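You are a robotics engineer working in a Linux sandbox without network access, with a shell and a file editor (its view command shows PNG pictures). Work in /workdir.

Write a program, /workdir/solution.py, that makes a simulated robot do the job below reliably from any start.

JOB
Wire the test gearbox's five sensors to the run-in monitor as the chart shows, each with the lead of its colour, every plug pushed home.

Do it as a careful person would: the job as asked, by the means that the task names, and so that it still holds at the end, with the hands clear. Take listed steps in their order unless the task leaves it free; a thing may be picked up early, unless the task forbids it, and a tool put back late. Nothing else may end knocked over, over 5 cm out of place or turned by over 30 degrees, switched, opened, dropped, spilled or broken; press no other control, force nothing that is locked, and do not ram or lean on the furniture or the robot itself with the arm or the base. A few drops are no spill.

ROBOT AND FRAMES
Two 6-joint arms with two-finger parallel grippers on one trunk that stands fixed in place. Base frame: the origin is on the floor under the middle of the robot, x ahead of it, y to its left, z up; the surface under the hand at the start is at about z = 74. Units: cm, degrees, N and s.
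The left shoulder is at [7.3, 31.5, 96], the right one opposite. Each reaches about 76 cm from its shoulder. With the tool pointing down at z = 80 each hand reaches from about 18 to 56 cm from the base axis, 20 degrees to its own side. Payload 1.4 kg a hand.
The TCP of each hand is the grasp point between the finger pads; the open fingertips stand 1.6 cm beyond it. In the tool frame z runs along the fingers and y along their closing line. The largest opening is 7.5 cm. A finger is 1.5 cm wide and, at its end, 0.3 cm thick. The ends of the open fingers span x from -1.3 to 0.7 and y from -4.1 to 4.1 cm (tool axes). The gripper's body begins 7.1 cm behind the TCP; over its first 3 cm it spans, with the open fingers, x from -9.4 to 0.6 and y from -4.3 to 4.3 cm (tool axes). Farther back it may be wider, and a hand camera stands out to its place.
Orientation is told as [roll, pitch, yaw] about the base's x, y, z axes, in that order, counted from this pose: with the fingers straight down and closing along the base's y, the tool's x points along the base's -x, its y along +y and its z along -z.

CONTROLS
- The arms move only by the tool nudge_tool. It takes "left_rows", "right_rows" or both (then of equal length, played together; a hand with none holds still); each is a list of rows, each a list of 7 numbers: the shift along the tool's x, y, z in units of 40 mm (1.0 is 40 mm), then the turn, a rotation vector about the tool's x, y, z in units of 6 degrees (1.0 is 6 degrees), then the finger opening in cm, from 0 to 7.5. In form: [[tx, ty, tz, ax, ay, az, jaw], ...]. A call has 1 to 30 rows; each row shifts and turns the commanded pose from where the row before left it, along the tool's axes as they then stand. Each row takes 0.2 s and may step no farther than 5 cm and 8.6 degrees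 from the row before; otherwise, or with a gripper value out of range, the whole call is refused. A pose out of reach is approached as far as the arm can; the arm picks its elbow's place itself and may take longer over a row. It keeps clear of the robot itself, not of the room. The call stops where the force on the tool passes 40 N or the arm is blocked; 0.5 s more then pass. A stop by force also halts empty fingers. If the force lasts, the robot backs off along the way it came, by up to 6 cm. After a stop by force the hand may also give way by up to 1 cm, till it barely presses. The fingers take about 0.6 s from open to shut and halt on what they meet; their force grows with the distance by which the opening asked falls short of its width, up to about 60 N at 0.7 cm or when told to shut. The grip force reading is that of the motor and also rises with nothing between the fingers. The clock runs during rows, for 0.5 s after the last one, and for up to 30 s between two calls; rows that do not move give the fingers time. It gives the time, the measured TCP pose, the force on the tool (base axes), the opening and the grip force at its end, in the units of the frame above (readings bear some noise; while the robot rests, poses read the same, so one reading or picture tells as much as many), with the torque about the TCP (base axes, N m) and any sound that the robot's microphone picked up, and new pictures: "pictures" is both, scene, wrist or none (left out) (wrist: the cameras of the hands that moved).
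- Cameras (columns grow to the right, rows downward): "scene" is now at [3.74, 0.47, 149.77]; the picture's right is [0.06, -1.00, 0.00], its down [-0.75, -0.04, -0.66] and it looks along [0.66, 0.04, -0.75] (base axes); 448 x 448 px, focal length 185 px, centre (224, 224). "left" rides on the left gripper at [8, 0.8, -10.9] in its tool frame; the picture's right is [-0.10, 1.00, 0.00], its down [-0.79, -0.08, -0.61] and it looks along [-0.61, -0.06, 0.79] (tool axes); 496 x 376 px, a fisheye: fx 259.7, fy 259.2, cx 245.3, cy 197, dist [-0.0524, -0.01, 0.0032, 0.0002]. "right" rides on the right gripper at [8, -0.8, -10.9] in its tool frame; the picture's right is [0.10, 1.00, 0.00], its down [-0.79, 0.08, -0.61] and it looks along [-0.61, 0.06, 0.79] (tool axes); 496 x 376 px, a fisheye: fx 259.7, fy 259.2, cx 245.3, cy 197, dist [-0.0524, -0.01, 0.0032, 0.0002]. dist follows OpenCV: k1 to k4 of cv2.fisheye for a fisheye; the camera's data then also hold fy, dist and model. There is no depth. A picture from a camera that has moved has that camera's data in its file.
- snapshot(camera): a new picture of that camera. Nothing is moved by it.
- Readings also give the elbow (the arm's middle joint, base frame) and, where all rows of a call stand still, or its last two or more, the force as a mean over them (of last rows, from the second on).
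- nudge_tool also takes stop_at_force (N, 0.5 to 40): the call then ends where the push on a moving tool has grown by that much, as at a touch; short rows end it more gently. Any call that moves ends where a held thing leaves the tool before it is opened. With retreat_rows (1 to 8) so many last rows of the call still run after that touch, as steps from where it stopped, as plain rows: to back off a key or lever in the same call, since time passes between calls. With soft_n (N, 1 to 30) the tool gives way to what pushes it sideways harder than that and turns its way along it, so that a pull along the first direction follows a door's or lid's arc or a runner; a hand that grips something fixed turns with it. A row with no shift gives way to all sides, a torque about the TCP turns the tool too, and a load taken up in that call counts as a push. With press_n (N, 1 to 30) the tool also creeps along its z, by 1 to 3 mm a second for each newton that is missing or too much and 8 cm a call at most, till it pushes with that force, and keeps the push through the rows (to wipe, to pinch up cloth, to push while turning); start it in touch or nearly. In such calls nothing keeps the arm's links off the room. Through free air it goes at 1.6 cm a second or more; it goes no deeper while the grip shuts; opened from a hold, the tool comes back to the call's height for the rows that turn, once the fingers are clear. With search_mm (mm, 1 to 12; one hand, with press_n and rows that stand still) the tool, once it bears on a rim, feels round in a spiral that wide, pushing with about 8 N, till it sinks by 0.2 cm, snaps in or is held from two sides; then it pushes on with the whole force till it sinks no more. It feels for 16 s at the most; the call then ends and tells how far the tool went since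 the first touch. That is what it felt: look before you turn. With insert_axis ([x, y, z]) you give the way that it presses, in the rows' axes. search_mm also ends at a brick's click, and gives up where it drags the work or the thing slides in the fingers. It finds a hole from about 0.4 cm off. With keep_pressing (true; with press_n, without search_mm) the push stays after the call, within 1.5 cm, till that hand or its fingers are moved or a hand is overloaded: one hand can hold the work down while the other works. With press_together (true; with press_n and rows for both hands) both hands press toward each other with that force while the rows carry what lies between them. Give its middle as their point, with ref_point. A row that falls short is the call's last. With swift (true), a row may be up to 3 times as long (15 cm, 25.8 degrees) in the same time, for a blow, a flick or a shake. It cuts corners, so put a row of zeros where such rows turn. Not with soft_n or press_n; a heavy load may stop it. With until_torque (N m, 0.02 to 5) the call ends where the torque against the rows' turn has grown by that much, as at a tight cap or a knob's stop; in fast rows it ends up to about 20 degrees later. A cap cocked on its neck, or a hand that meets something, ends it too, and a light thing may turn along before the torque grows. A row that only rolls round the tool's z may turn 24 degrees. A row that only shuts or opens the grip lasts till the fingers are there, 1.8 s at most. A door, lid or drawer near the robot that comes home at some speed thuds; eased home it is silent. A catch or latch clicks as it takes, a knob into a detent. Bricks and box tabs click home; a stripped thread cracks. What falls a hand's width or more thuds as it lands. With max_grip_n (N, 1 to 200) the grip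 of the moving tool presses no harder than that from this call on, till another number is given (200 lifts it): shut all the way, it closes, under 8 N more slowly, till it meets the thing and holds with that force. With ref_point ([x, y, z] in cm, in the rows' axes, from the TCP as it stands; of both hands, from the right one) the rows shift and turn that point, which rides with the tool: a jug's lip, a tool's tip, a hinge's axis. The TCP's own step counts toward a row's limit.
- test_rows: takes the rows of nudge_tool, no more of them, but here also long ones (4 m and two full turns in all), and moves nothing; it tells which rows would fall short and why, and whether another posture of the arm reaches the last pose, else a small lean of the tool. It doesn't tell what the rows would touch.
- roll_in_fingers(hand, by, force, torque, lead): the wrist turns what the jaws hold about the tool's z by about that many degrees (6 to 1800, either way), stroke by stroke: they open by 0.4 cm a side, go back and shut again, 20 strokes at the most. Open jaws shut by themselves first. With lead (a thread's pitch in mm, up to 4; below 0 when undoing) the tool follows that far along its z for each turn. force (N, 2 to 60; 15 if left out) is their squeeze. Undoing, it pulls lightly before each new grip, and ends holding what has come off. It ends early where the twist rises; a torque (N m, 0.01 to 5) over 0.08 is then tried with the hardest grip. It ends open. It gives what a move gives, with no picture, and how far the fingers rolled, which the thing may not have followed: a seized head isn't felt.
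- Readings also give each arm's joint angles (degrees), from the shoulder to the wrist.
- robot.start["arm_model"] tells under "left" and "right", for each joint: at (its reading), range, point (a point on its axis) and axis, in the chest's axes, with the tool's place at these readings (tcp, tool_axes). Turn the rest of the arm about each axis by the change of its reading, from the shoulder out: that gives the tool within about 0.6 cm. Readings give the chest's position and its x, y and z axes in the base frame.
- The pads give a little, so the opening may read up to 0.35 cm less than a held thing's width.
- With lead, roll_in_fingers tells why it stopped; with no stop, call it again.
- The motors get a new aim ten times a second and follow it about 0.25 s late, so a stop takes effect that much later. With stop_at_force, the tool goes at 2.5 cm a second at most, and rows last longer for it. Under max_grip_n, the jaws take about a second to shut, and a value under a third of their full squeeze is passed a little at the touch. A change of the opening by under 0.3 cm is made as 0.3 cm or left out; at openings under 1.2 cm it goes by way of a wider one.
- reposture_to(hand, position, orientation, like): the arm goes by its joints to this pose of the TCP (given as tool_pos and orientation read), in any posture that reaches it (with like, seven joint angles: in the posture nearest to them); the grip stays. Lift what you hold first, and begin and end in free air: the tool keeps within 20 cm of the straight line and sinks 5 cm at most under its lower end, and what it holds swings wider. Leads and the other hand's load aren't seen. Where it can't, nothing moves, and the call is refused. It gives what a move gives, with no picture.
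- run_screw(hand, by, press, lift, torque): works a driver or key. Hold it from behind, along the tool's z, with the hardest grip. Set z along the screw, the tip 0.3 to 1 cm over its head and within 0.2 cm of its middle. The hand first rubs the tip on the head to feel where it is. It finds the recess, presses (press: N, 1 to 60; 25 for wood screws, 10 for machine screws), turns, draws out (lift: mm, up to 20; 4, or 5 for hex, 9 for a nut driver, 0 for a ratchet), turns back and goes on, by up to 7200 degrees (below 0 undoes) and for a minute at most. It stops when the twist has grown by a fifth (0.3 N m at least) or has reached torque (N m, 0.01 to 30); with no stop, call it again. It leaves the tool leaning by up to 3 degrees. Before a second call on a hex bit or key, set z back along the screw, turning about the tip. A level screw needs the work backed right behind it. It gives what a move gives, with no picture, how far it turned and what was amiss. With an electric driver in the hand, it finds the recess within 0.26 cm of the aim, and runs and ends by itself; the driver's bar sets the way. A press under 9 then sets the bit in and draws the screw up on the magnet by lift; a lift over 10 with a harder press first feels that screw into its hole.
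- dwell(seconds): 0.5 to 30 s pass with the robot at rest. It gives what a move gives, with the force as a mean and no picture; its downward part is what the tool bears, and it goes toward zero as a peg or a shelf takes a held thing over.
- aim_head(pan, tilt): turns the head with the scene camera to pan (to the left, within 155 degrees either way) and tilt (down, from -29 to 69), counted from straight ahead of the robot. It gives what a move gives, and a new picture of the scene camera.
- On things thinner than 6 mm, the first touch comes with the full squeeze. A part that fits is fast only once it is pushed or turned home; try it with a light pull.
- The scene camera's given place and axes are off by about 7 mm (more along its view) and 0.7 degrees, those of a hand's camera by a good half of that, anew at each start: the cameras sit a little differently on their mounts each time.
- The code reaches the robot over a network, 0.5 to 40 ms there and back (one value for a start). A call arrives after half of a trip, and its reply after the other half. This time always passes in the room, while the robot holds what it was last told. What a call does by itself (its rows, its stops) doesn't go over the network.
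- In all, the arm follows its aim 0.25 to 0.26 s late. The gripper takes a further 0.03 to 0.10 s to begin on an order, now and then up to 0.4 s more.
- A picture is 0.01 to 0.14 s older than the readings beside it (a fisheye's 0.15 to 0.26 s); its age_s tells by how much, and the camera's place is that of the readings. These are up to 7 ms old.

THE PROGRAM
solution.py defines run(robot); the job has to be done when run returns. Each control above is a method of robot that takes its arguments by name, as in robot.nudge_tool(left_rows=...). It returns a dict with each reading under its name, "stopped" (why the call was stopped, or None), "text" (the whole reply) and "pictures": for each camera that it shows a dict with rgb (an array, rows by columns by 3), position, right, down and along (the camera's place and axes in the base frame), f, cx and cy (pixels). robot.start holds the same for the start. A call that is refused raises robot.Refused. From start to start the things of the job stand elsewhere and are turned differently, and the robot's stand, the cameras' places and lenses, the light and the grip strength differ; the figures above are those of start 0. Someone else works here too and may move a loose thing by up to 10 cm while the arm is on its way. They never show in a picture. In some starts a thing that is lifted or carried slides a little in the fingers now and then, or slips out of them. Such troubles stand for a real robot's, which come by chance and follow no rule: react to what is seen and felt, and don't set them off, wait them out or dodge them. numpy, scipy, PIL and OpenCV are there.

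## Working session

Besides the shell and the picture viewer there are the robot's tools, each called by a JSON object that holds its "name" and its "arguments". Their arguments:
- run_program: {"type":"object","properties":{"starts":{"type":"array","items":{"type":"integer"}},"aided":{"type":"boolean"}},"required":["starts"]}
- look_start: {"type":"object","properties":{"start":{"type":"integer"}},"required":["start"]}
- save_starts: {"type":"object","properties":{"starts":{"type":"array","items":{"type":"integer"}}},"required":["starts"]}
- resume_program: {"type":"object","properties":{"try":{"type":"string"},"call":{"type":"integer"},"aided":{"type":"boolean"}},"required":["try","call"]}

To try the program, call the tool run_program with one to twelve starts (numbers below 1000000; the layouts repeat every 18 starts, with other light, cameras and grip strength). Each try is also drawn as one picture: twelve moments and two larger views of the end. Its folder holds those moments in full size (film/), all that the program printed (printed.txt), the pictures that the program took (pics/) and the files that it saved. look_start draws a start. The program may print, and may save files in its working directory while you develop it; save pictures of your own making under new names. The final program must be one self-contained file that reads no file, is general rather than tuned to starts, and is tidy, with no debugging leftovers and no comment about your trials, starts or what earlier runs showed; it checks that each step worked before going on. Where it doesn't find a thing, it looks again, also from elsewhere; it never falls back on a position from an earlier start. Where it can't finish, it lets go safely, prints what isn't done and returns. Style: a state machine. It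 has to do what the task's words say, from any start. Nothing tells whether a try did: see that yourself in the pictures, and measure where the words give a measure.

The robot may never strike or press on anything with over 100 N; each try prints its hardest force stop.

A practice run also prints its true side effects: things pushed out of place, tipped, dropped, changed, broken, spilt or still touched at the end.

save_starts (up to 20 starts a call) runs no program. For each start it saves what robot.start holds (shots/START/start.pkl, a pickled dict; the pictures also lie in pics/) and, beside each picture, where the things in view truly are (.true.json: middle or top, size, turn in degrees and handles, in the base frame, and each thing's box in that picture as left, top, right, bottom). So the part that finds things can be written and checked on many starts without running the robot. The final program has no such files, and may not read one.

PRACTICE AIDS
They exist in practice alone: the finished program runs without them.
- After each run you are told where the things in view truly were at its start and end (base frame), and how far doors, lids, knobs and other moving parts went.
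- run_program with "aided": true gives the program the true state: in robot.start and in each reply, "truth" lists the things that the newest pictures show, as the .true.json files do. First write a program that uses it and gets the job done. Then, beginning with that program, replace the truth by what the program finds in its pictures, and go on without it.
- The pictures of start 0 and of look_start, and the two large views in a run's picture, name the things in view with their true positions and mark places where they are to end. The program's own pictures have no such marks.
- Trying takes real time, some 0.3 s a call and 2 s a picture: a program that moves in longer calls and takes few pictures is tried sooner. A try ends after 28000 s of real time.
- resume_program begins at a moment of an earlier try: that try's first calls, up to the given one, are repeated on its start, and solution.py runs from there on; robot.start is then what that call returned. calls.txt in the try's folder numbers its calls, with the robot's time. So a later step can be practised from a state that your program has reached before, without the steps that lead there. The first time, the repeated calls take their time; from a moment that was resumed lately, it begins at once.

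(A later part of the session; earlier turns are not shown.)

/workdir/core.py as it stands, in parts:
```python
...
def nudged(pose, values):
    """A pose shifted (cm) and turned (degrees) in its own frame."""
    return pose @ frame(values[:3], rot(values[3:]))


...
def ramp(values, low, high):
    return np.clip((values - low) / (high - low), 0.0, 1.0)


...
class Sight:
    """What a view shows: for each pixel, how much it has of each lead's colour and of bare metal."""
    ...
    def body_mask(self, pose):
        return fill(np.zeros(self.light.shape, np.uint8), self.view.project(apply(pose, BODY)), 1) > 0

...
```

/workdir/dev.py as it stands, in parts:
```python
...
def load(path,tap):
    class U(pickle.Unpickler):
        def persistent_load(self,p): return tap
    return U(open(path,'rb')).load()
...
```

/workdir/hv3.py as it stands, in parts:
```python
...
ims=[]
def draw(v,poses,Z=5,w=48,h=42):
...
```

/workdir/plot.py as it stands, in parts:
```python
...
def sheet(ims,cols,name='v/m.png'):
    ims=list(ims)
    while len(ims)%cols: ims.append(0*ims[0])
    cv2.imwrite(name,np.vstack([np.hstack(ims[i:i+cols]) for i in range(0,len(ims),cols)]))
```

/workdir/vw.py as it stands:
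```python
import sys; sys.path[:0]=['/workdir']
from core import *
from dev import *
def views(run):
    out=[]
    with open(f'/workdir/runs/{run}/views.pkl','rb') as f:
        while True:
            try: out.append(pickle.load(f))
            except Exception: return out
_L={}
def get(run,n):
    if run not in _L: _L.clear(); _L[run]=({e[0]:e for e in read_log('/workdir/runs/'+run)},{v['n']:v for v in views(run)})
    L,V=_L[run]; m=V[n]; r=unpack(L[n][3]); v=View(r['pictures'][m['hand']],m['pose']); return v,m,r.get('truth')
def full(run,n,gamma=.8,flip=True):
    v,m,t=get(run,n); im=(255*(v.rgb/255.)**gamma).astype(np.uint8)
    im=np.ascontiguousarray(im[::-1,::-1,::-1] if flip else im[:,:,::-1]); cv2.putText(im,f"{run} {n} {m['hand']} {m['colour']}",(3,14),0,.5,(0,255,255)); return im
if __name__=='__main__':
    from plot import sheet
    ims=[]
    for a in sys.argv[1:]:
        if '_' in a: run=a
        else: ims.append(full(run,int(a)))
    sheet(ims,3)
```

```bash
cd /workdir && cat mk6.py ev7.py hv3.py; sed -n 1,40p src/c_stand.py; cat /tmp/ev5.txt
```

```text
from vw import *
import glob
D=[]
for run in sorted(glob.glob('runs/039_start*'))+sorted(glob.glob('runs/03[678]_start*')):
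    run=run[5:]
    try: V=views(run)
    except Exception: continue
    for m in V:
        if m['caller']!='look_at_held': continue
        v,m,t=get(run,m['n']); p0=m['tool']@m['held']
        T=[x for x in t or [] if x['name']==m['colour']+' plug' and 41<x['centre'][0]<45 and x['centre'][2]>76.5]
        if len(T)!=1: continue
        w=unpack(_L[run][0][m['n']-1][3])[m['hand']+'_gripper_width'] if False else None
        import vw
        w=vw._L[run][0][m['n']-1][3][m['hand']+'_gripper_width']
        rgb=v.rgb; v.rgb=cv2.imencode('.png',rgb)[1]
        D.append((run,m['n'],m['colour'],v,p0,T[0]['tilt']-90,w))
pickle.dump(D,open('/tmp/held6.pkl','wb')); print(len(D))
import sys; sys.path[:0]=['/workdir']
from core import *
import pickle
O=pickle.load(open('/tmp/ev6o.pkl','rb'))
def ev(name,score,n=12,show=False):
    E=[]
    for run,k,colour,tilt,w,R in O:
        R=[r for r in R if r['k']<n]
        if not R or abs(tilt)>35: continue
        r=max(R,key=lambda r:score(r,colour)); e=np.degrees(np.arcsin(r['pose'][2,0]))-tilt; E.append((e,colour=='white'))
        if show and abs(e)>4.5: print(run,k,colour,w,'tilt',tilt,'err',round(e,1),'share %.2f bare %.2f'%(r['share'],r['bare']),np.round(r['spill'],2),[(round(np.degrees(np.arcsin(q['pose'][2,0]))),round(float(score(q,colour)),2)) for q in R[7:]])
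    E=np.array(E)
    print(name,*['| %d mean %.2f med %.2f n>4 %d n>8 %d'%(len(e),e.mean(),np.median(abs(e)),(abs(e)>4).sum(),(abs(e)>8).sum()) for e in (E[E[:,1]==0,0],E[E[:,1]==1,0])])
def sc(s=0,sw=0,k=0,p=.015,q=.04,tail=0):
    def f(r,colour):
        v=r['values']; pr=v@v-tail*v[4]**2
        return r['share']-r['bare']-(sw if colour=='white' else s)*r['spill'][k]-p*pr-q*np.log1p((r['pitch']/2.5)**2)
    return f
if __name__=='__main__':
    ev('old',sc(),8); ev('more',sc())
    for s in (.5,1,2):
        for k in (0,1):
            for tail in (0,1): ev(f's{s} k{k} t{tail}',sc(s,s,k,tail=tail))
    ev('x',sc(1,0,0,tail=1),show=True)
from vw import *
from plot import sheet
ims=[]
def draw(v,poses,Z=5,w=48,h=42):
    c=v.project(poses[0][:3,3])
    im=cv2.getRectSubPix(v.rgb,(2*w+1,2*h+1),(float(c[0]),float(c[1]))); im=(255*(im/255.)**.8).astype(np.uint8)
    im=np.ascontiguousarray(cv2.resize(im,None,fx=Z,fy=Z,interpolation=cv2.INTER_CUBIC)[:,:,::-1])
    f=lambda p:tuple(np.round((p-c+[w,h]+.5)*Z).astype(int).tolist())
    for pose,col in zip(poses,[(0,255,0),(0,0,255),(255,0,0)]):
        for p in v.project(apply(pose,body_outline(v,pose)[0])): cv2.circle(im,f(p),1,col,-1)
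        cv2.circle(im,f(v.project(apply(pose,[PLUG_TIP,0,0]))),3,col,1); cv2.circle(im,f(v.project(apply(pose,[-2.8,0,0]))),3,col,1)
    return np.ascontiguousarray(im[::-1,::-1])
if __name__=='__main__':
  for a in sys.argv[1:]:
    if '_' in a: run=a; continue
    v,m,t=get(run,int(a)); p0=m['tool']@m['held']
    p1,_,share=trace_plug(Sight(v),m['colour'],p0,spread(.4,0.06,0.3,0.7,7.0,0.7))
    im=draw(v,[p0,p1]); cv2.putText(im,f"{run} {a} {share:.2f} {rotvec((inverse(p0)@p1)[:3,:3])[1]:.1f}",(3,14),0,.5,(0,255,255)); ims.append(im)
  sheet(ims,3)

# ---------------------------------------------------------------- seeing the sockets and the fingertips

def socket_points(stand):
    return apply(stand, np.c_[np.zeros(10), SOCKET_Y, np.full(10, SOCKET_HEIGHT)])


def hole_score(grey, cell):
    """How much darker each spot is than the two darkest sides of the ring round it."""
    reach = int(0.9 / cell) + 1
    y, x = np.mgrid[-reach:reach + 1, -reach:reach + 1] * cell
    radius, angle = np.hypot(x, y), np.arctan2(y, x)
    masks = [radius < 0.24]
    masks += [(radius > 0.5) & (radius < 0.75) & (np.cos(angle - k * np.pi / 4) > 0.9) for k in range(8)]
    means = [cv2.filter2D(grey, -1, (mask / mask.sum()).astype(np.float32)) for mask in masks]
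    return np.log((np.sort(means[1:], axis=0)[:2].mean(0) + 0.15) / (means[0] + 0.15))


def hole_candidates(view, stand, reach):
    """Likely holes near the row of sockets: their y, z in the stand's frame, and their scores."""
    cell, top, left = 0.07, SOCKET_HEIGHT + reach + 1.0, SOCKET_Y[0] + 2.0 * reach + 1.0
    width, height = int((np.ptp(SOCKET_Y) + 4.0 * reach + 2.0) / cell), int((2.0 * reach + 2.0) / cell)
    points = apply(stand, grid([0, left, top], [0, -cell, 0], [0, 0, -cell], width, height))
    score = hole_score(view.sample(points).mean(2) / np.percentile(view.rgb.mean(2), 85), cell)
    rows, columns = np.nonzero((score == ndimage.maximum_filter(score, 11)) & (score > 0.4))
    rays = points[rows, columns] - view.pose[:3, 3]
    usable = view.within(view.project(points[rows, columns]), 8.0)
    usable &= rays @ stand[:3, 0] > 0.6 * np.linalg.norm(rays, axis=1)
    return np.c_[left - columns * cell, top - rows * cell][usable], score[rows, columns][usable]


def hole_pixel(view, stand, spot):
    """The middle of a hole near this y, z of the stand, as a pixel."""
    cell, reach = 0.04, 25
    y, x = np.mgrid[-reach:reach + 1, -reach:reach + 1] * cell
    radius = np.hypot(x, y)
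    for _ in range(3):
        points = np.stack([np.zeros_like(x), spot[0] - x, spot[1] - y], -1)
        grey = view.sample(apply(stand, points)).mean(2)
        rim, core = np.percentile(grey[(radius > 0.5) & (radius < 0.8)], 25), grey[radius < 0.2].mean()
```

```bash
cd /workdir && cat exp/drive.py; cat cl.py; cat sm1.py; ls runs | tail -15
```

```text
from core import *
import core
from dev import *
def fmt(o):
    if isinstance(o,np.ndarray) and o.shape==(4,4): return f'<{o[0,3]:.1f},{o[1,3]:.1f},{o[2,3]:.2f},{heading_of(o):.0f}>'
    if isinstance(o,dict): return '{'+' '.join(f'{k}:{fmt(v)}' for k,v in o.items() if not(isinstance(v,list) and not v))+'}'
    if isinstance(o,(list,tuple)): return '['+','.join(fmt(v) for v in o)+']'
    if isinstance(o,(float,np.floating)): return f'{o:.2f}'
    return str(o)
FILM=os.path.exists('/workdir/FILM')
LOG=[None,None,None]
def log(self,*w):
    r=self.robot; s=f'{r.n} '+' '.join(fmt(x) for x in w)
    if FILM and w[0] in('laid','set down','hung'): r.snapshot(camera='scene')
    if r.truth and self.colour and w[0] in ('laid','set down','seat','held','low','hung'):
        s+='  T '+' '.join(f"{t['centre']}/{t['yaw']-90:.0f}/{t.get('tilt')}" for t in plugs(r,self.colour))
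    print(s,file=LOG[0],flush=True)
Job.log=log
look=Arm.look
def spy(self):
    v=look(self); j=LOG[2]
    try: stand=j.bench.stand
    except Exception: stand=None
    pickle.dump(dict(n=self.robot.n,hand=self.hand,pose=v.pose,tool=self.tool(),stand=stand,state=j.state,colour=j.colour,filled=dict(j.bench.filled),held=getattr(j,'held',None),socket=j.socket,caller=sys._getframe(1).f_code.co_name),LOG[1]); LOG[1].flush()
    return v
Arm.look=spy
def drive(robot,ck=None,until=None,limit=1500,setup=None):
    import builtins,traceback
    cv2.setNumThreads(1)
    LOG[0]=open('dev.txt','w'); LOG[1]=open('views.pkl','wb')
    def both(*a,**k):
        builtins.print(r.n,*[str(x)[:110] for x in a],**k); builtins.print(r.n,'!!',*a,file=LOG[0],flush=True)
    core.print=both
    if ck: r=Tap(robot,int(os.path.basename(ck)[:4])); job=load('/workdir/runs/'+ck,r)
    else: r=Tap(robot); job=Job(r)
    LOG[2]=job
    if setup: setup(job)
    t0=time.time()
    while job.state and not (until and until(job)) and r.n<limit and not os.path.exists('/workdir/STOP'):
        for a in job.arms: a.reply={k:v for k,v in a.reply.items() if k not in('pictures','truth')}
        save(r,job,job.state)
        try: job.step()
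        except Exception:
            both(traceback.format_exc()[-100:]); builtins.print(traceback.format_exc(),file=LOG[0],flush=True); break
    both('END',job.state,len(job.bench.filled),job.efforts,r.n,'calls',int(time.time()-t0),'s',int(time.process_time()),'cpu')
import sys; sys.path[:0]=['/workdir']
from dev import *
run=sys.argv[1]; L={e[0]:e for e in read_log('/workdir/runs/'+run)}
for a in sys.argv[2:]:
    lo,hi=(a.split('-')*2)[:2]
    for n in range(int(lo),int(hi)+1):
        _,name,kw,r=L[n]
        if name=='snapshot': continue
        if isinstance(r,str): print(n,name,r); continue
        h='left' if 'left_rows' in kw or kw.get('hand')=='left' else 'right' if 'right_rows' in kw or kw.get('hand')=='right' else h
        rows=kw.get(h+'_rows',[])
        print(n,name,h,len(rows),'rows',r[h+'_tool_pos'],r[h+'_orientation'],'F',r[h+'_contact_force'],'w',r[h+'_gripper_width'],'g',r[h+'_grasp_force'],r.get('heard') or '',(r['stopped'] or '')[:60], np.round(r[h+'_joint angles']))
import sys,re
for r in sys.argv[1:]:
    o=''
    for l in open(f'runs/{r}/dev.txt'):
        w=l.split()
        if w[1]=='held': o+=' h' if True else ''
        elif w[1]=='entered': o+=f' E{w[2]}'
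        elif w[1]=='pushed': o+=f' {w[2][:2]}:{w[3]}'+('*' if 'snap' in l else '')
        elif w[1]=='drawn': o+=f' d{w[2][:-3]}'
        elif w[1] in('TRY','SETBACK','!!'): print(l.strip()[:70],'|',o); o=''
036_start6
037_start10
038_start10
039_start1
039_start10
039_start11
039_start12
039_start13
039_start2
039_start3
039_start4
039_start5
039_start7
039_start8
039_start9
```

```bash
cd /workdir && cat > hv4.py <<'E'
import sys; sys.path[:0]=['/workdir']
from hv3 import *
D=pickle.load(open('/tmp/held6.pkl','rb'))
print(len(D)); 
import collections
print(np.histogram([d[5] for d in D],[-90,-20,-10,-5,0,5,10,15,20,30,90]))
seen=set(); ims=[]
for run,n,colour,v,p0,tilt,w in D:
    if abs(tilt)>9:
        key=(run,colour,round(tilt/6))
        print(run,n,colour,tilt,w,round(np.degrees(np.arcsin(p0[2,0])),1))
        if key in seen: continue
        seen.add(key)
        v.rgb=cv2.imdecode(v.rgb,1)
        im=draw(v,[p0],Z=3,w=52,h=52); cv2.putText(im,f"{run[4:]} {n} {tilt:.0f} w{w}",(3,14),0,.5,(0,255,255)); ims.append(im)
sheet(ims[:20],5)
E
python hv4.py; cat /tmp/ev5.txt
```

```text
222
(array([  0,   0,   5,  41, 115,  19,   7,   2,  16,  17]), array([-90, -20, -10,  -5,   0,   5,  10,  15,  20,  30,  90]))
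039_start1 297 red 11 1.4 0.2
039_start10 186 red 30 1.38 -0.1
039_start10 190 red 24 1.38 -0.1
039_start10 199 red 25 1.38 0.0
039_start10 203 red 24 1.38 -0.0
039_start10 212 red 31 1.38 -0.1
039_start10 216 red 35 1.38 -0.5
039_start11 488 green 13 1.41 0.1
039_start12 472 blue 27 1.39 0.3
039_start12 476 blue 25 1.39 0.2
039_start2 125 yellow 22 1.38 0.4
039_start2 129 yellow 32 1.38 0.6
039_start2 138 yellow 33 1.38 0.3
039_start2 142 yellow 34 1.38 0.6
039_start2 146 yellow 35 1.38 0.8
039_start2 155 yellow 31 1.38 0.4
039_start2 159 yellow 27 1.38 0.4
039_start2 163 yellow 30 1.38 0.7
039_start2 172 yellow 28 1.38 0.6
039_start2 176 yellow 30 1.38 0.6
039_start2 188 yellow 27 1.38 0.4
039_start2 192 yellow 30 1.38 0.6
039_start2 201 yellow 29 1.38 0.4
039_start2 205 yellow 30 1.38 0.6
039_start3 183 red 18 1.36 0.0
039_start3 212 red 18 1.36 0.2
039_start3 216 red 14 1.36 -0.1
039_start3 220 red 14 1.36 -0.2
039_start3 229 red 12 1.36 0.1
039_start3 238 red 14 1.36 0.1
039_start3 242 red 14 1.36 -0.1
039_start3 251 red 21 1.36 0.2
039_start3 255 red 22 1.36 -0.2
039_start3 267 red 24 1.36 0.1
039_start3 271 red 23 1.36 0.1
039_start3 280 red 29 1.36 0.1
039_start3 284 red 29 1.36 0.1
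039_start3 293 red 31 1.36 0.2
039_start3 297 red 30 1.36 0.2
039_start3 309 red 69 1.4 0.2
039_start3 313 red 69 1.4 0.2
039_start3 317 red 69 1.4 0.5
```

View /workdir/v/m.png

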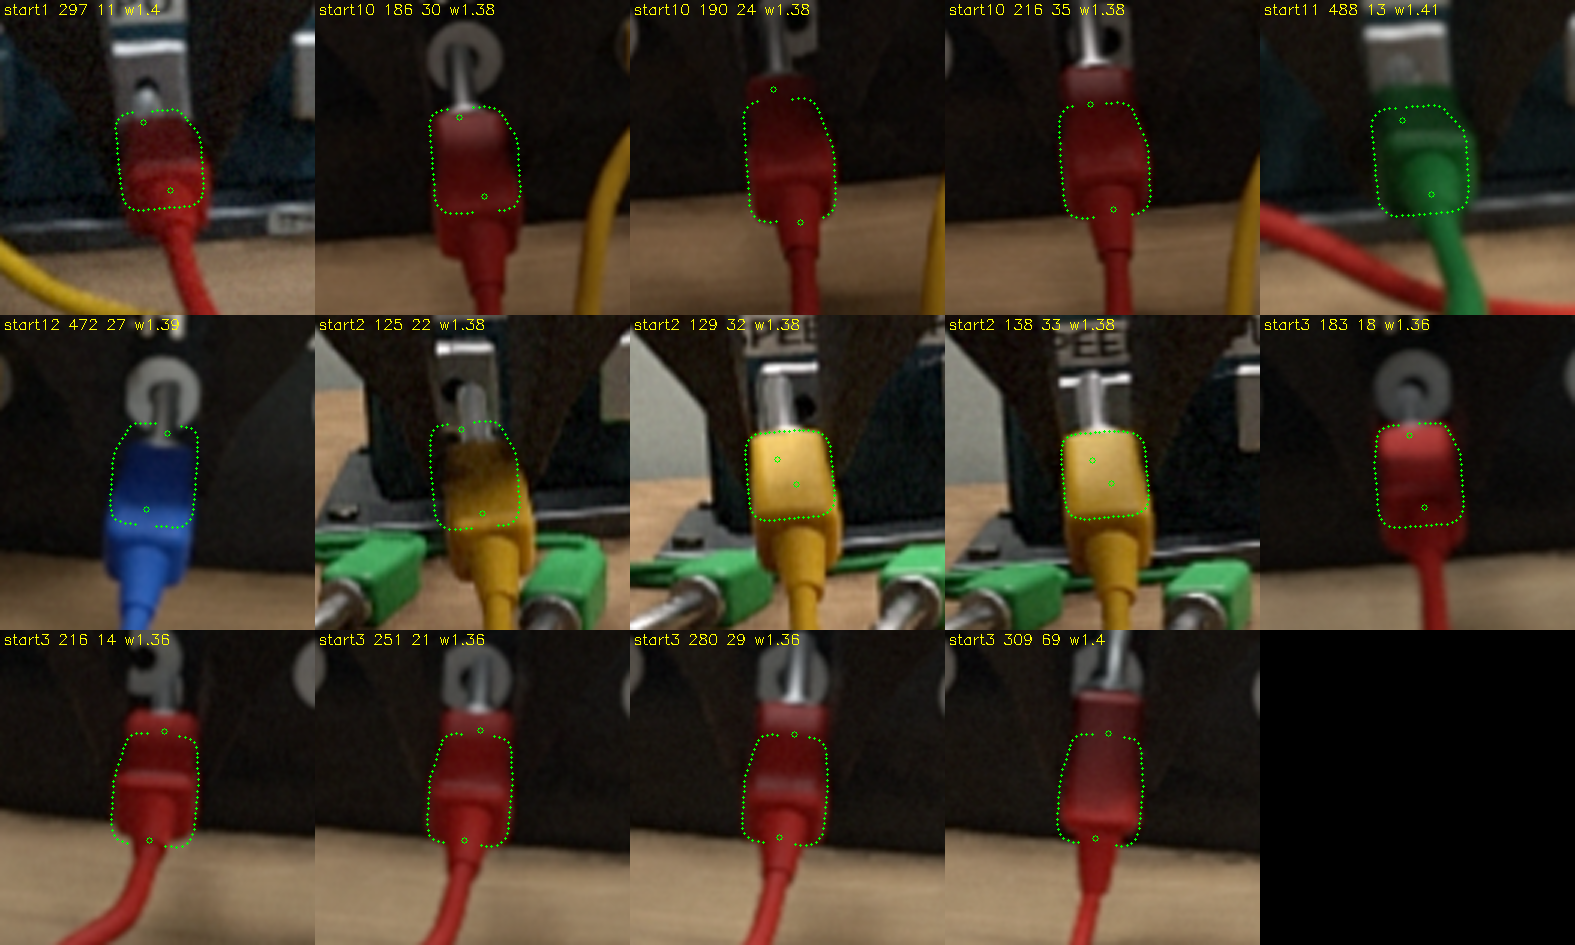

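```bash
cd /workdir && cat > ev8.py <<'E'
import sys; sys.path[:0]=['/workdir']
from core import *
import pickle
D=pickle.load(open('/tmp/held6.pkl','rb'))
O=[]
P=np.arange(-12,61,6.0); Z=np.arange(-0.9,0.91,0.1)
for run,n,colour,v,p0,tilt,w in D:
    v.rgb=cv2.imdecode(v.rgb,1); s=Sight(v)
    own=ramp(s.own(colour,p0),0.25,0.55)
    S=np.zeros((len(P),len(Z),2))
    for i,p in enumerate(P):
        for j,z in enumerate(Z):
            m=s.body_mask(nudged(p0,[0,0,z,0,-p,0])); S[i,j]=own[m].sum(),m.sum()
    a=s.body_mask(p0).sum()
    O.append((run,n,colour,tilt,w,np.degrees(np.arcsin(p0[2,0])),S/a))
pickle.dump((P,Z,O),open('/tmp/ev8.pkl','wb'))
E
python ev8.py; cat > ev9.py <<'E'
import numpy as np,pickle
P,Z,O=pickle.load(open('/tmp/ev8.pkl','rb'))
for thr in (0.6,0.7,0.75,0.8):
    R=[]
    for run,n,colour,tilt,w,p0,S in O:
        s=(S[...,0]-thr*S[...,1])/(1-thr)-0.1*Z[None]**2
        i,j=np.unravel_index(s.argmax(),s.shape)
        gain=s.max()-s[1:4].max()
        R.append((tilt-p0,P[i],gain,colour=='white',Z[j]))
        if thr==0.75 and (tilt>9 or P[i]>=12): print(run,n,colour,w,'true',round(tilt-p0),'est',P[i],round(Z[j],1),'gain %.2f'%gain,'%.2f'%s.max())
    R=np.array(R,float)
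    for wh in (0,1):
        r=R[R[:,3]==wh]; good=r[r[:,0]<7]; bad=r[r[:,0]>12]
        print(thr,wh,'good',len(good),np.percentile(good[:,2],[50,90,97,100]).round(2),'bad',len(bad),np.percentile(bad[:,2],[0,10,25,50]).round(2) if len(bad) else '')
E
python ev9.py; cat /tmp/ev5.txt
```

```text
0.6 0 good 148 [0.   0.02 0.11 0.24] bad 40 [0.   0.02 0.04 0.13]
0.6 1 good 29 [0.   0.03 0.08 0.14] bad 0 
0.7 0 good 148 [0.   0.   0.06 0.24] bad 40 [0.   0.   0.03 0.07]
0.7 1 good 29 [0.   0.04 0.06 0.12] bad 0 
039_start1 297 red 1.4 true 11 est 6.0 -0.3 gain 0.00 0.98
039_start10 186 red 1.38 true 30 est 18.0 -0.5 gain 0.15 1.17
039_start10 190 red 1.38 true 24 est 12.0 0.2 gain 0.02 0.88
039_start10 199 red 1.38 true 25 est 12.0 0.2 gain 0.02 0.93
039_start10 203 red 1.38 true 24 est -6.0 -0.1 gain 0.00 0.77
039_start10 212 red 1.38 true 31 est 12.0 0.2 gain 0.03 0.93
039_start10 216 red 1.38 true 36 est 12.0 0.1 gain 0.02 1.04
039_start11 193 red 1.41 true 8 est 12.0 -0.2 gain 0.01 1.10
039_start11 488 green 1.41 true 13 est 12.0 0.2 gain 0.08 1.08
039_start12 472 blue 1.39 true 27 est 24.0 -0.8 gain 0.15 1.21
039_start12 476 blue 1.39 true 25 est 18.0 -0.4 gain 0.13 1.22
039_start2 125 yellow 1.38 true 22 est -12.0 -0.4 gain 0.00 0.29
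039_start2 129 yellow 1.38 true 31 est -6.0 -0.1 gain 0.00 0.88
039_start2 138 yellow 1.38 true 33 est -6.0 -0.2 gain 0.00 0.72
039_start2 142 yellow 1.38 true 33 est 6.0 -0.9 gain 0.00 0.21
039_start2 146 yellow 1.38 true 34 est 0.0 -0.9 gain 0.00 -0.03
039_start2 155 yellow 1.38 true 31 est 0.0 -0.0 gain 0.00 0.88
039_start2 159 yellow 1.38 true 27 est 24.0 -0.5 gain 0.08 0.97
039_start2 163 yellow 1.38 true 29 est -6.0 -0.1 gain 0.00 0.83
039_start2 172 yellow 1.38 true 27 est 24.0 -0.5 gain 0.01 0.85
039_start2 176 yellow 1.38 true 29 est 30.0 -0.6 gain 0.02 0.88
039_start2 188 yellow 1.38 true 27 est 30.0 -0.6 gain 0.12 1.14
039_start2 192 yellow 1.38 true 29 est 30.0 -0.6 gain 0.00 0.91
039_start2 201 yellow 1.38 true 29 est -6.0 -0.1 gain 0.00 0.88
039_start2 205 yellow 1.38 true 29 est -6.0 -0.1 gain 0.00 0.83
039_start3 183 red 1.36 true 18 est 12.0 -0.3 gain 0.09 1.18
039_start3 212 red 1.36 true 18 est 18.0 -0.3 gain 0.14 1.25
039_start3 216 red 1.36 true 14 est 6.0 0.3 gain 0.00 1.05
039_start3 220 red 1.36 true 14 est 6.0 0.2 gain 0.00 1.01
039_start3 229 red 1.36 true 12 est 6.0 0.1 gain 0.00 1.09
039_start3 238 red 1.36 true 14 est 12.0 0.2 gain 0.01 1.10
039_start3 242 red 1.36 true 14 est 6.0 0.2 gain 0.00 1.09
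039_start3 251 red 1.36 true 21 est 12.0 0.2 gain 0.06 1.16
039_start3 255 red 1.36 true 22 est 12.0 0.3 gain 0.05 1.13
039_start3 267 red 1.36 true 24 est 18.0 0.2 gain 0.14 1.23
039_start3 271 red 1.36 true 23 est 12.0 0.4 gain 0.06 1.14
039_start3 280 red 1.36 true 29 est 24.0 0.2 gain 0.14 1.23
039_start3 284 red 1.36 true 29 est 18.0 0.3 gain 0.14 1.22
039_start3 293 red 1.36 true 31 est 24.0 0.2 gain 0.12 1.20
039_start3 297 red 1.36 true 30 est 18.0 0.4 gain 0.09 1.15
039_start3 309 red 1.4 true 69 est 24.0 0.4 gain 0.11 1.09
039_start3 313 red 1.4 true 69 est 24.0 0.4 gain 0.11 1.07
039_start3 317 red 1.4 true 68 est 18.0 0.4 gain 0.09 0.99
039_start3 688 blue 1.4 true 2 est 12.0 -0.2 gain 0.02 1.08
039_start3 713 blue 1.4 true 4 est 12.0 -0.1 gain 0.04 1.09
039_start8 127 yellow 1.4 true 5 est 24.0 -0.3 gain 0.24 1.28
036_start6 178 yellow 1.4 true -1 est 18.0 -0.2 gain 0.11 1.09
036_start6 229 yellow 1.4 true -5 est 12.0 -0.1 gain 0.04 0.81
036_start6 237 yellow 1.4 true -5 est 12.0 -0.2 gain 0.04 0.86
036_start6 286 yellow 1.38 true -1 est 24.0 -0.2 gain 0.05 1.03
0.75 0 good 148 [0.   0.   0.05 0.24] bad 40 [0.   0.   0.   0.02]
0.75 1 good 29 [0.   0.04 0.09 0.16] bad 0 
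0.8 0 good 148 [0.   0.01 0.04 0.23] bad 40 [0.   0.   0.   0.02]
0.8 1 good 29 [0.   0.07 0.13 0.23] bad 0 
```

```bash
cd /workdir && for r in runs/039_start*; do echo "$r: $(grep -E ' gripped ' $r/dev.txt | awk '{printf "%s%s ", $3, ($4=="True"?"":"r")}')"; done; python - <<'E'
import glob,collections
C=collections.Counter()
for r in sorted(glob.glob('/workdir/runs/039_start*')):
    k=0; o=[]
    for l in open(r+'/dev.txt'):
        w=l.split()
        if w[1]=='gripped': 
            if k: o.append(f'{k}X(w{wd})'); C['X']+=1
            k=0; wd=w[2]
        if w[1]=='entered': k+=1
        if w[1]=='seat' and k: o.append(f'{k}'+(f'(w{wd})' if k>1 else '')); C[k]+=1; k=0
    print(r[-8:],*o)
print(C)
E
cat /tmp/ev5.txt
```

```text
runs/039_start1: 1.40r 1.40 1.40 1.40r 1.44 1.36 1.40 1.40 green,r green,r green,r green,r green,r green,r green,r 1.40 1.40 
runs/039_start10: 1.38r 1.42 1.40 1.39r 1.42 1.42 1.38 1.39r 1.40 1.39 1.39r 1.42 1.39 1.39 1.37 
runs/039_start11: 1.39r 1.97r 1.41 1.38 1.42r 1.42 1.41 1.41r 1.38 1.38 1.38 1.38 1.38 1.41r 1.39 1.97r 1.41 1.39r 1.39r 1.41 1.41 
runs/039_start12: 1.39r 1.39 1.36 1.39r 1.39r 1.36 1.36 1.36r 1.41 1.39r 1.87r 1.95 1.39 1.39 1.39 1.39 
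runs/039_start13: 1.40r 1.40r 1.40 1.40r 1.37r 1.40r 1.40 1.40r 1.40 1.40r 1.37 1.37 1.40r 1.40 1.40 1.40r 1.40 1.40r 1.40 1.40r 1.93r 1.40 1.40r 1.40r 1.43 
runs/039_start2: 1.41r 1.40 1.40 yellow,r yellow,r yellow,r yellow,r yellow,r yellow,r yellow,r yellow,r yellow,r yellow,r yellow,r yellow,r yellow,r yellow,r yellow,r yellow,r yellow,r 1.39r 1.40 1.42 1.41 1.39 1.41r 1.40 1.33r 1.41 1.40r 1.39 1.41r 1.40r 1.41r 1.40r 1.41r 1.40r 
runs/039_start3: 1.40r 1.40 1.36 1.40r 1.36 1.36 1.40 1.40 1.36 1.40 1.40 1.40r 1.40 1.36r 1.40 1.40r 1.40 1.40 1.40 1.40 
runs/039_start4: 1.40r 1.40r 1.40 1.40r 1.40 1.40r 1.40r 1.40 1.37 1.40r 1.40 1.40 1.40r 1.40 1.40 1.40r 1.37 1.40 
runs/039_start5: 1.38r 1.92r 1.40r 1.40r 1.38r 1.94 1.38 1.38r 1.43r 1.38 1.40r 1.38r 1.40 1.40r 1.38 1.40r 1.38 1.38 1.40r 1.40 1.97r 1.97r 1.40 1.38 1.38r 1.40 1.38 
runs/039_start7: 1.39r 1.37 1.42 1.37 1.42 1.42 1.39r 1.39 1.39r 1.39 1.39r 1.39 1.39 1.39r 1.39 1.42 
runs/039_start8: 1.40r 1.40 1.43 1.40 1.40 1.40r 1.40 1.77 1.40r 1.43 1.40 1.40r 1.40 1.40 1.40 
runs/039_start9: 1.40r 1.40 1.40 1.40 1.38 1.40r 1.38 1.40 1.38r 1.38 1.40 1.40r 1.40 1.38 
9_start1 1 1 1 1 1 1 1 1
_start10 1 1 3(w1.42) 1 1 1 1 1 1 1 1 1
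_start11 1 1 1 1 1 1 1 1 1 1
_start12 1 1 1 1 1 1 1 4(w1.39) 1
_start13 1 1 1 1 1 1 1 1 1 1 1 1
9_start2 1 6(w1.40) 1 1 1 1 1 2(w1.41) 1 1 1 1
9_start3 1 1 8X(w1.36) 1 1 1 1 1 1 1 1
9_start4 1 1 2(w1.40) 1 2(w1.40) 1 1 1 1 1
9_start5 1 1 1 1 1 1 1 1 1 1 1 1
9_start7 1 1 1 1 1 1 1 1 1 1 1
9_start8 1 1 1 1 1 1 1 1 1 1
9_start9 1 1 1 1 1 1 1 1 1 1
Counter({1: 120, 2: 3, 3: 1, 4: 1, 6: 1, 'X': 1})
FALSE 039_start1 157 white [24.46 64.62 74.75] 0.49 [array([35.2, 54.1, 74.7]), array([33.9, 49.5, 74.7])]
MISS 039_start1 347 green [42.4 27.  74.8] [] [224. 111.]
MISS 039_start1 373 green [42.4 27.  74.8] [] [222. 109.]
MISS 039_start1 390 green [42.4 27.  74.8] [] [227. 111.]
MISS 039_start1 400 green [43.6 29.9 74.7] [0.58] [251. 114.]
MISS 039_start1 400 green [42.4 27.  74.8] [] [224. 108.]
MISS 039_start1 413 green [43.6 29.9 74.7] [0.56] [250. 113.]
MISS 039_start1 413 green [42.4 27.  74.8] [] [224. 107.]
MISS 039_start1 429 green [43.6 29.9 74.7] [0.55] [250. 113.]
MISS 039_start1 429 green [42.4 27.  74.8] [] [223. 107.]
MISS 039_start1 432 green [42.4 27.  74.8] [0.57] [194. 104.]
MISS 039_start1 443 green [42.4 27.  74.8] [0.57] [197. 106.]
MISS 039_start1 446 green [43.6 29.9 74.7] [0.56] [254. 116.]
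MISS 039_start1 446 green [42.4 27.  74.8] [] [227. 110.]
MISS 039_start1 457 green [42.4 27.  74.8] [0.57] [196. 104.]
MISS 039_start1 460 green [43.6 29.9 74.7] [0.58] [253. 115.]
MISS 039_start1 460 green [42.4 27.  74.8] [] [226. 109.]
MISS 039_start1 471 green [42.4 27.  74.8] [0.58] [195. 106.]
MISS 039_start1 474 green [43.6 29.9 74.7] [0.58] [252. 117.]
MISS 039_start1 474 green [42.4 27.  74.8] [] [225. 111.]
MISS 039_start1 485 green [42.4 27.  74.8] [0.57] [195. 106.]
MISS 039_start1 488 green [43.6 29.9 74.7] [0.58] [253. 115.]
MISS 039_start1 488 green [42.4 27.  74.8] [] [226. 109.]
MISS 039_start1 499 green [42.4 27.  74.8] [0.57] [196. 106.]
MISS 039_start1 502 green [42.4 27.  74.8] [] [226. 110.]
MISS 039_start1 527 green [43.6 29.9 74.7] [0.55] [250. 114.]
MISS 039_start1 527 green [42.4 27.  74.8] [] [223. 108.]
MISS 039_start1 530 green [42.4 27.  74.8] [] [193. 106.]
MISS 039_start1 543 green [42.4 27.  74.8] [0.54] [194. 106.]
MISS 039_start1 546 green [42.4 27.  74.8] [] [226. 111.]
MISS 039_start1 559 green [42.4 27.  74.8] [] [195. 104.]
MISS 039_start1 562 green [43.6 29.9 74.7] [0.57] [254. 118.]
MISS 039_start1 562 green [42.4 27.  74.8] [] [227. 112.]
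FALSE 039_start10 50 white [27.61  8.24 74.75] 0.5 [array([36.6, 59.8, 74.7]), array([36.4, 54.9, 74.7])]
FALSE 039_start10 50 white [ 26.6  -41.35  74.75] 0.43 [array([36.6, 59.8, 74.7]), array([36.4, 54.9, 74.7])]
FALSE 039_start10 57 yellow [ 60.75 -34.38  74.75] 0.47 [array([ 42.4, -22.8,  74.7]), array([ 43.5, -27.5,  74.7])]
FALSE 039_start12 25 white [27.82 49.44 74.75] 0.48 [array([35.6, 61. , 74.7]), array([35.3, 56.3, 74.7])]
MISS 039_start12 50 yellow [ 47.8 -36.5  74.7] [0.57] [167. 150.]
FALSE 039_start12 513 white [27.61 -8.76 74.75] 0.48 [array([35.6, 61. , 74.7]), array([35.3, 56.3, 74.7])]
FALSE 039_start12 513 white [27.36  2.91 74.75] 0.44 [array([35.6, 61. , 74.7]), array([35.3, 56.3, 74.7])]
FALSE 039_start12 518 white [27.54 26.21 74.75] 0.47 [array([35.6, 61. , 74.7]), array([35.3, 56.3, 74.7])]
FALSE 039_start12 524 white [27.87 37.54 74.75] 0.44 [array([35.6, 61. , 74.7]), array([35.3, 56.3, 74.7])]
FALSE 039_start12 532 white [27.29 48.76 74.75] 0.43 [array([35.6, 61. , 74.7]), array([35.3, 56.3, 74.7])]
FALSE 039_start12 552 white [ 75.54 -34.28  74.75] 0.45 [array([35.3, 56.3, 74.7])]
FALSE 039_start12 559 white [27.59 25.93 74.75] 0.45 [array([35.6, 61. , 74.7]), array([35.3, 56.3, 74.7])]
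FALSE 039_start12 565 white [27.69 37.72 74.75] 0.46 [array([35.6, 61. , 74.7]), array([35.3, 56.3, 74.7])]
FALSE 039_start12 573 white [27.32 48.86 74.75] 0.43 [array([35.6, 61. , 74.7]), array([35.3, 56.3, 74.7])]
FALSE 039_start13 50 white [ 27.44 -45.96  74.75] 0.43 [array([34.4, 58.2, 74.7]), array([34.3, 53.4, 74.7])]
FALSE 039_start13 75 yellow [35.15 10.16 74.75] 0.42 [array([40.7, 22.2, 74.7]), array([ 45.2, -17.8,  74.7])]
MISS 039_start2 28 red [51.  52.1 74.8] [] [265. 183.]
FALSE 039_start2 53 white [ 44.69 -60.35  74.75] 0.43 [array([38.3, 57.3, 74.7]), array([35.6, 53.4, 74.7])]
FALSE 039_start2 220 yellow [37.43 -1.21 74.75] 0.43 [array([46.7, 28.2, 75.4])]
FALSE 039_start3 514 yellow [32.77 -9.98 74.75] 0.44 [array([36.6, 13.8, 75. ]), array([ 32.8, -39.7,  74.7])]
MISS 039_start4 75 yellow [ 43.9 -23.3  75.5] [0.54] [206. 132.]
MISS 039_start5 194 yellow [36.   1.9 75. ] [0.54] [338.  81.]
MISS 039_start5 200 yellow [36.   1.9 75. ] [0.49] [261.  80.]
FALSE 039_start8 25 white [48.56 51.06 74.75] 0.46 [array([38. , 55. , 74.7]), array([36. , 50.6, 74.7])]
MISS 039_start8 28 red [48.6 50.6 74.7] [0.58] [246. 166.]
MISS 039_start8 28 red [48.8 45.8 74.7] [] [211. 170.]
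FALSE 039_start8 113 yellow [33.59 23.1  74.75] 0.46 [array([35.3, -0.8, 75. ])]
FALSE 039_start8 113 yellow [32.67 20.18 74.75] 0.45 [array([35.3, -0.8, 75. ])]
MISS 039_start8 416 blue [36.  11.4 76. ] [0.57] [250. 103.]
FALSE 039_start9 50 yellow [ 57.94 -33.95  74.75] 0.43 [array([ 43.2, -31.2,  74.7]), array([ 46. , -33.9,  74.7])]
FALSE 039_start9 50 yellow [ 53.1  -31.13  74.75] 0.43 [array([ 43.2, -31.2,  74.7]), array([ 46. , -33.9,  74.7])]
FALSE 039_start9 50 white [ 27.68 -44.84  74.75] 0.45 [array([42.4, 57.2, 74.7]), array([39.7, 53.2, 74.7])]
FALSE 039_start9 57 yellow [ 57.86 -34.73  74.75] 0.42 [array([ 43.2, -31.2,  74.7]), array([ 46. , -33.9,  74.7])]
FALSE 039_start9 57 yellow [ 52.86 -31.76  74.75] 0.42 [array([ 43.2, -31.2,  74.7]), array([ 46. , -33.9,  74.7])]
FALSE 039_start9 107 yellow [33.8  17.18 74.75] 0.43 [array([34.3, -3.1, 74.9])]
587 40 28
```

```bash
cd /workdir && grep -E "above|low|gripping|gripped|held" runs/039_start10/dev.txt | head -24 | cut -c1-220; echo; grep -E "above|low|gripping|gripped|held" runs/039_start2/dev.txt | head -12 | cut -c1-220; sed -n 1,60p src/a_geom.py
```

```text
4 chart {yellow:[0,7] red:[1,6] blue:[2,8] green:[3,5] white:[4,9]} 0.44 [[48.36  3.23  0.33],[48.45  3.15  0.45]]
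50 survey -9.00 -24.00 {yellow:[<45.3,-27.9,74.75,-167>,<44.3,-23.3,74.75,-169>] blue:[<42.3,-40.2,74.75,-150>,<44.5,-44.2,74.75,-149>]}
53 survey -9.00 -42.00 {yellow:[<45.3,-28.5,74.75,-169>,<44.3,-23.8,74.75,-169>] blue:[<44.7,-44.9,74.75,-150>,<42.5,-40.8,74.75,-150>]}
54 lead yellow [[-99.47,yellow],[0.71,red],[0.84,blue],[1.05,green],[0.53,white]]
57 survey -2.68 -29.48 {yellow:[<44.4,-23.5,74.75,-169>,<45.3,-28.2,74.75,-167>]}
60 above <45.1,-28.3,74.72,-168> -0.07 0.17 0.90
63 low <45.0,-28.2,74.70,-167> -1.05 0.64  T [42.4, -22.8, 74.7]/-167/90 [43.5, -27.5, 74.7]/-167/90
64 gripping [ 0.03  0.02 -0.02] [ 0.6 -0.2  1.7]
65 gripped 1.38 False False
75 survey -10.00 -22.00 {yellow:[<37.4,-20.3,74.75,-68>]}
82 above <37.5,-20.6,75.73,-69> 3.70 -0.76 0.99
85 low <37.6,-20.7,75.58,-69> 2.65 0.69  T [37.9, -20.9, 74.7]/-67/90 [36.7, 20.0, 75.0]/-249/90
86 gripping [ 0.05 -0.   -0.08] [ 0.3 -0.1  0.5]
87 gripped 1.42 True True
96 held [2,1,3,0,4] 1.42 0.77 [-0.28 -0.01 -0.01] -0.55 -2.34 [ 0.23 -0.89]  T [42.7, 33.0, 78.1]/0/99 [37.2, -0.3, 74.9]/59/90
112 survey -9.99 -10.03 {yellow:[<39.2,0.7,74.75,-119>]}
118 above <38.5,-0.9,74.89,-121> -3.01 0.63 0.83
121 low <38.6,-0.5,75.18,-119> -0.80 0.75  T [48.0, 32.8, 79.0]/0/90 [37.3, -0.3, 74.9]/61/90
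123 gripping [0.07 0.1  0.03] [0.2 0.6 0.8]
124 gripped 1.40 True True
129 held [3,4,5,6,7,8,9] 1.42 0.90 [-0.63  0.01  0.02] 0.25 -3.21 [ 0.5  -1.51]  T [48.0, 32.8, 79.0]/0/90 [42.0, -7.9, 77.4]/-181/90
145 above <48.4,50.3,74.94,177> -2.05 0.49 0.78
148 low <48.4,50.2,74.81,177> -1.27 0.85  T [45.3, 55.9, 74.7]/-188/90 [45.3, 51.0, 74.7]/-181/90
150 gripping [-0.    0.08  0.09] [0.9 1.4 0.5]

4 chart {yellow:[0,7] red:[1,6] blue:[2,8] green:[3,5] white:[4,9]} 0.44 [[47.6  -3.07 -0.7 ],[47.51 -3.24 -0.29]]
50 survey -9.00 -24.00 {yellow:[<36.0,-20.3,74.75,-179>,<36.1,-25.1,74.75,-179>] blue:[<42.6,-40.2,74.75,-149>,<44.9,-44.3,74.75,-148>]}
53 survey -9.00 -42.00 {yellow:[<35.8,-25.7,74.75,180>,<35.5,-21.0,74.75,180>] blue:[<42.4,-40.8,74.75,-150>,<44.7,-45.0,74.75,-150>]}
54 lead yellow [[-99.50,yellow],[0.36,red],[1.27,blue],[0.68,green],[0.33,white]]
57 survey -11.00 -22.67 {yellow:[<35.9,-20.4,74.75,-179>,<36.1,-25.2,74.75,-178>]}
61 above <36.1,-20.7,74.62,-178> -1.06 -0.32 0.91
64 low <35.9,-20.7,74.69,-177> 1.05 0.77  T [34.7, -20.5, 74.7]/-179/90 [34.8, -25.3, 74.7]/-179/90
66 gripping [0.15 0.02 0.14] [ 0.4 -4.3  4.3]
67 gripped 1.41 False False
77 survey -10.00 -8.00 {yellow:[<38.0,-11.0,74.75,-61>]}
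80 above <37.8,-11.9,74.53,-63> -0.85 0.32 0.87
83 low <37.7,-11.6,74.66,-62> -0.18 0.89  T [36.1, 44.5, 75.0]/-259/76 [39.7, -12.2, 74.7]/-63/90
import itertools

import cv2
import numpy as np
from scipy import ndimage
from scipy.spatial.transform import Rotation

HANDS = ("left", "right")
COLOURS = ("yellow", "red", "blue", "green", "white")
SENSORS = ("SPEED", "INPUT", "LAYSHAFT", "OUTPUT", "OIL")
SOCKET_NAMES = (*SENSORS, "CH 1", "CH 2", "CH 3", "CH 4", "CH 5")

# The test stand (cm), in its own frame: origin on the bench under the CH 1 jack, x into the
# panels, y to the left.  Sockets 0-4 are the gearbox's sensors, 5-9 the monitor's channels.
BENCH_Z = 74.0
SOCKET_HEIGHT = 5.0
SOCKET_Y = np.array([30.8, 25.6, 20.2, 14.6, 9.0, 0.0, -5.2, -10.4, -15.6, -20.8])

# A plug (cm), in its own frame: origin in the middle of the body, x along the pin, z up.
PLUG_HALF = np.array([1.4, 0.75, 0.75])
PLUG_COLLAR = 1.6
PLUG_TIP = 4.6
PLUG_Z = BENCH_Z + PLUG_HALF[2]

# The corner of a fingertip that the hand's camera sees (tool frame; y is beyond half the opening).
FINGERTIP = np.array([0.55, 0.1, 1.55])


# ---------------------------------------------------------------- geometry

def rot(vector):
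    """Rotation matrix of a rotation vector in degrees."""
    return cv2.Rodrigues(np.radians(np.asarray(vector, float)))[0]


def rotvec(matrix):
    return Rotation.from_matrix(matrix).as_rotvec(degrees=True)


def frame(position=(0, 0, 0), axes=None):
    pose = np.eye(4)
    pose[:3, 3] = position
    if axes is not None:
        pose[:3, :3] = axes
    return pose


def inverse(pose):
    return frame(-pose[:3, :3].T @ pose[:3, 3], pose[:3, :3].T)


def apply(pose, points):
    return np.asarray(points, float) @ pose[:3, :3].T + pose[:3, 3]


def shifted(pose, offset):
    return frame(pose[:3, 3] + offset, pose[:3, :3])


def nudged(pose, values):
```

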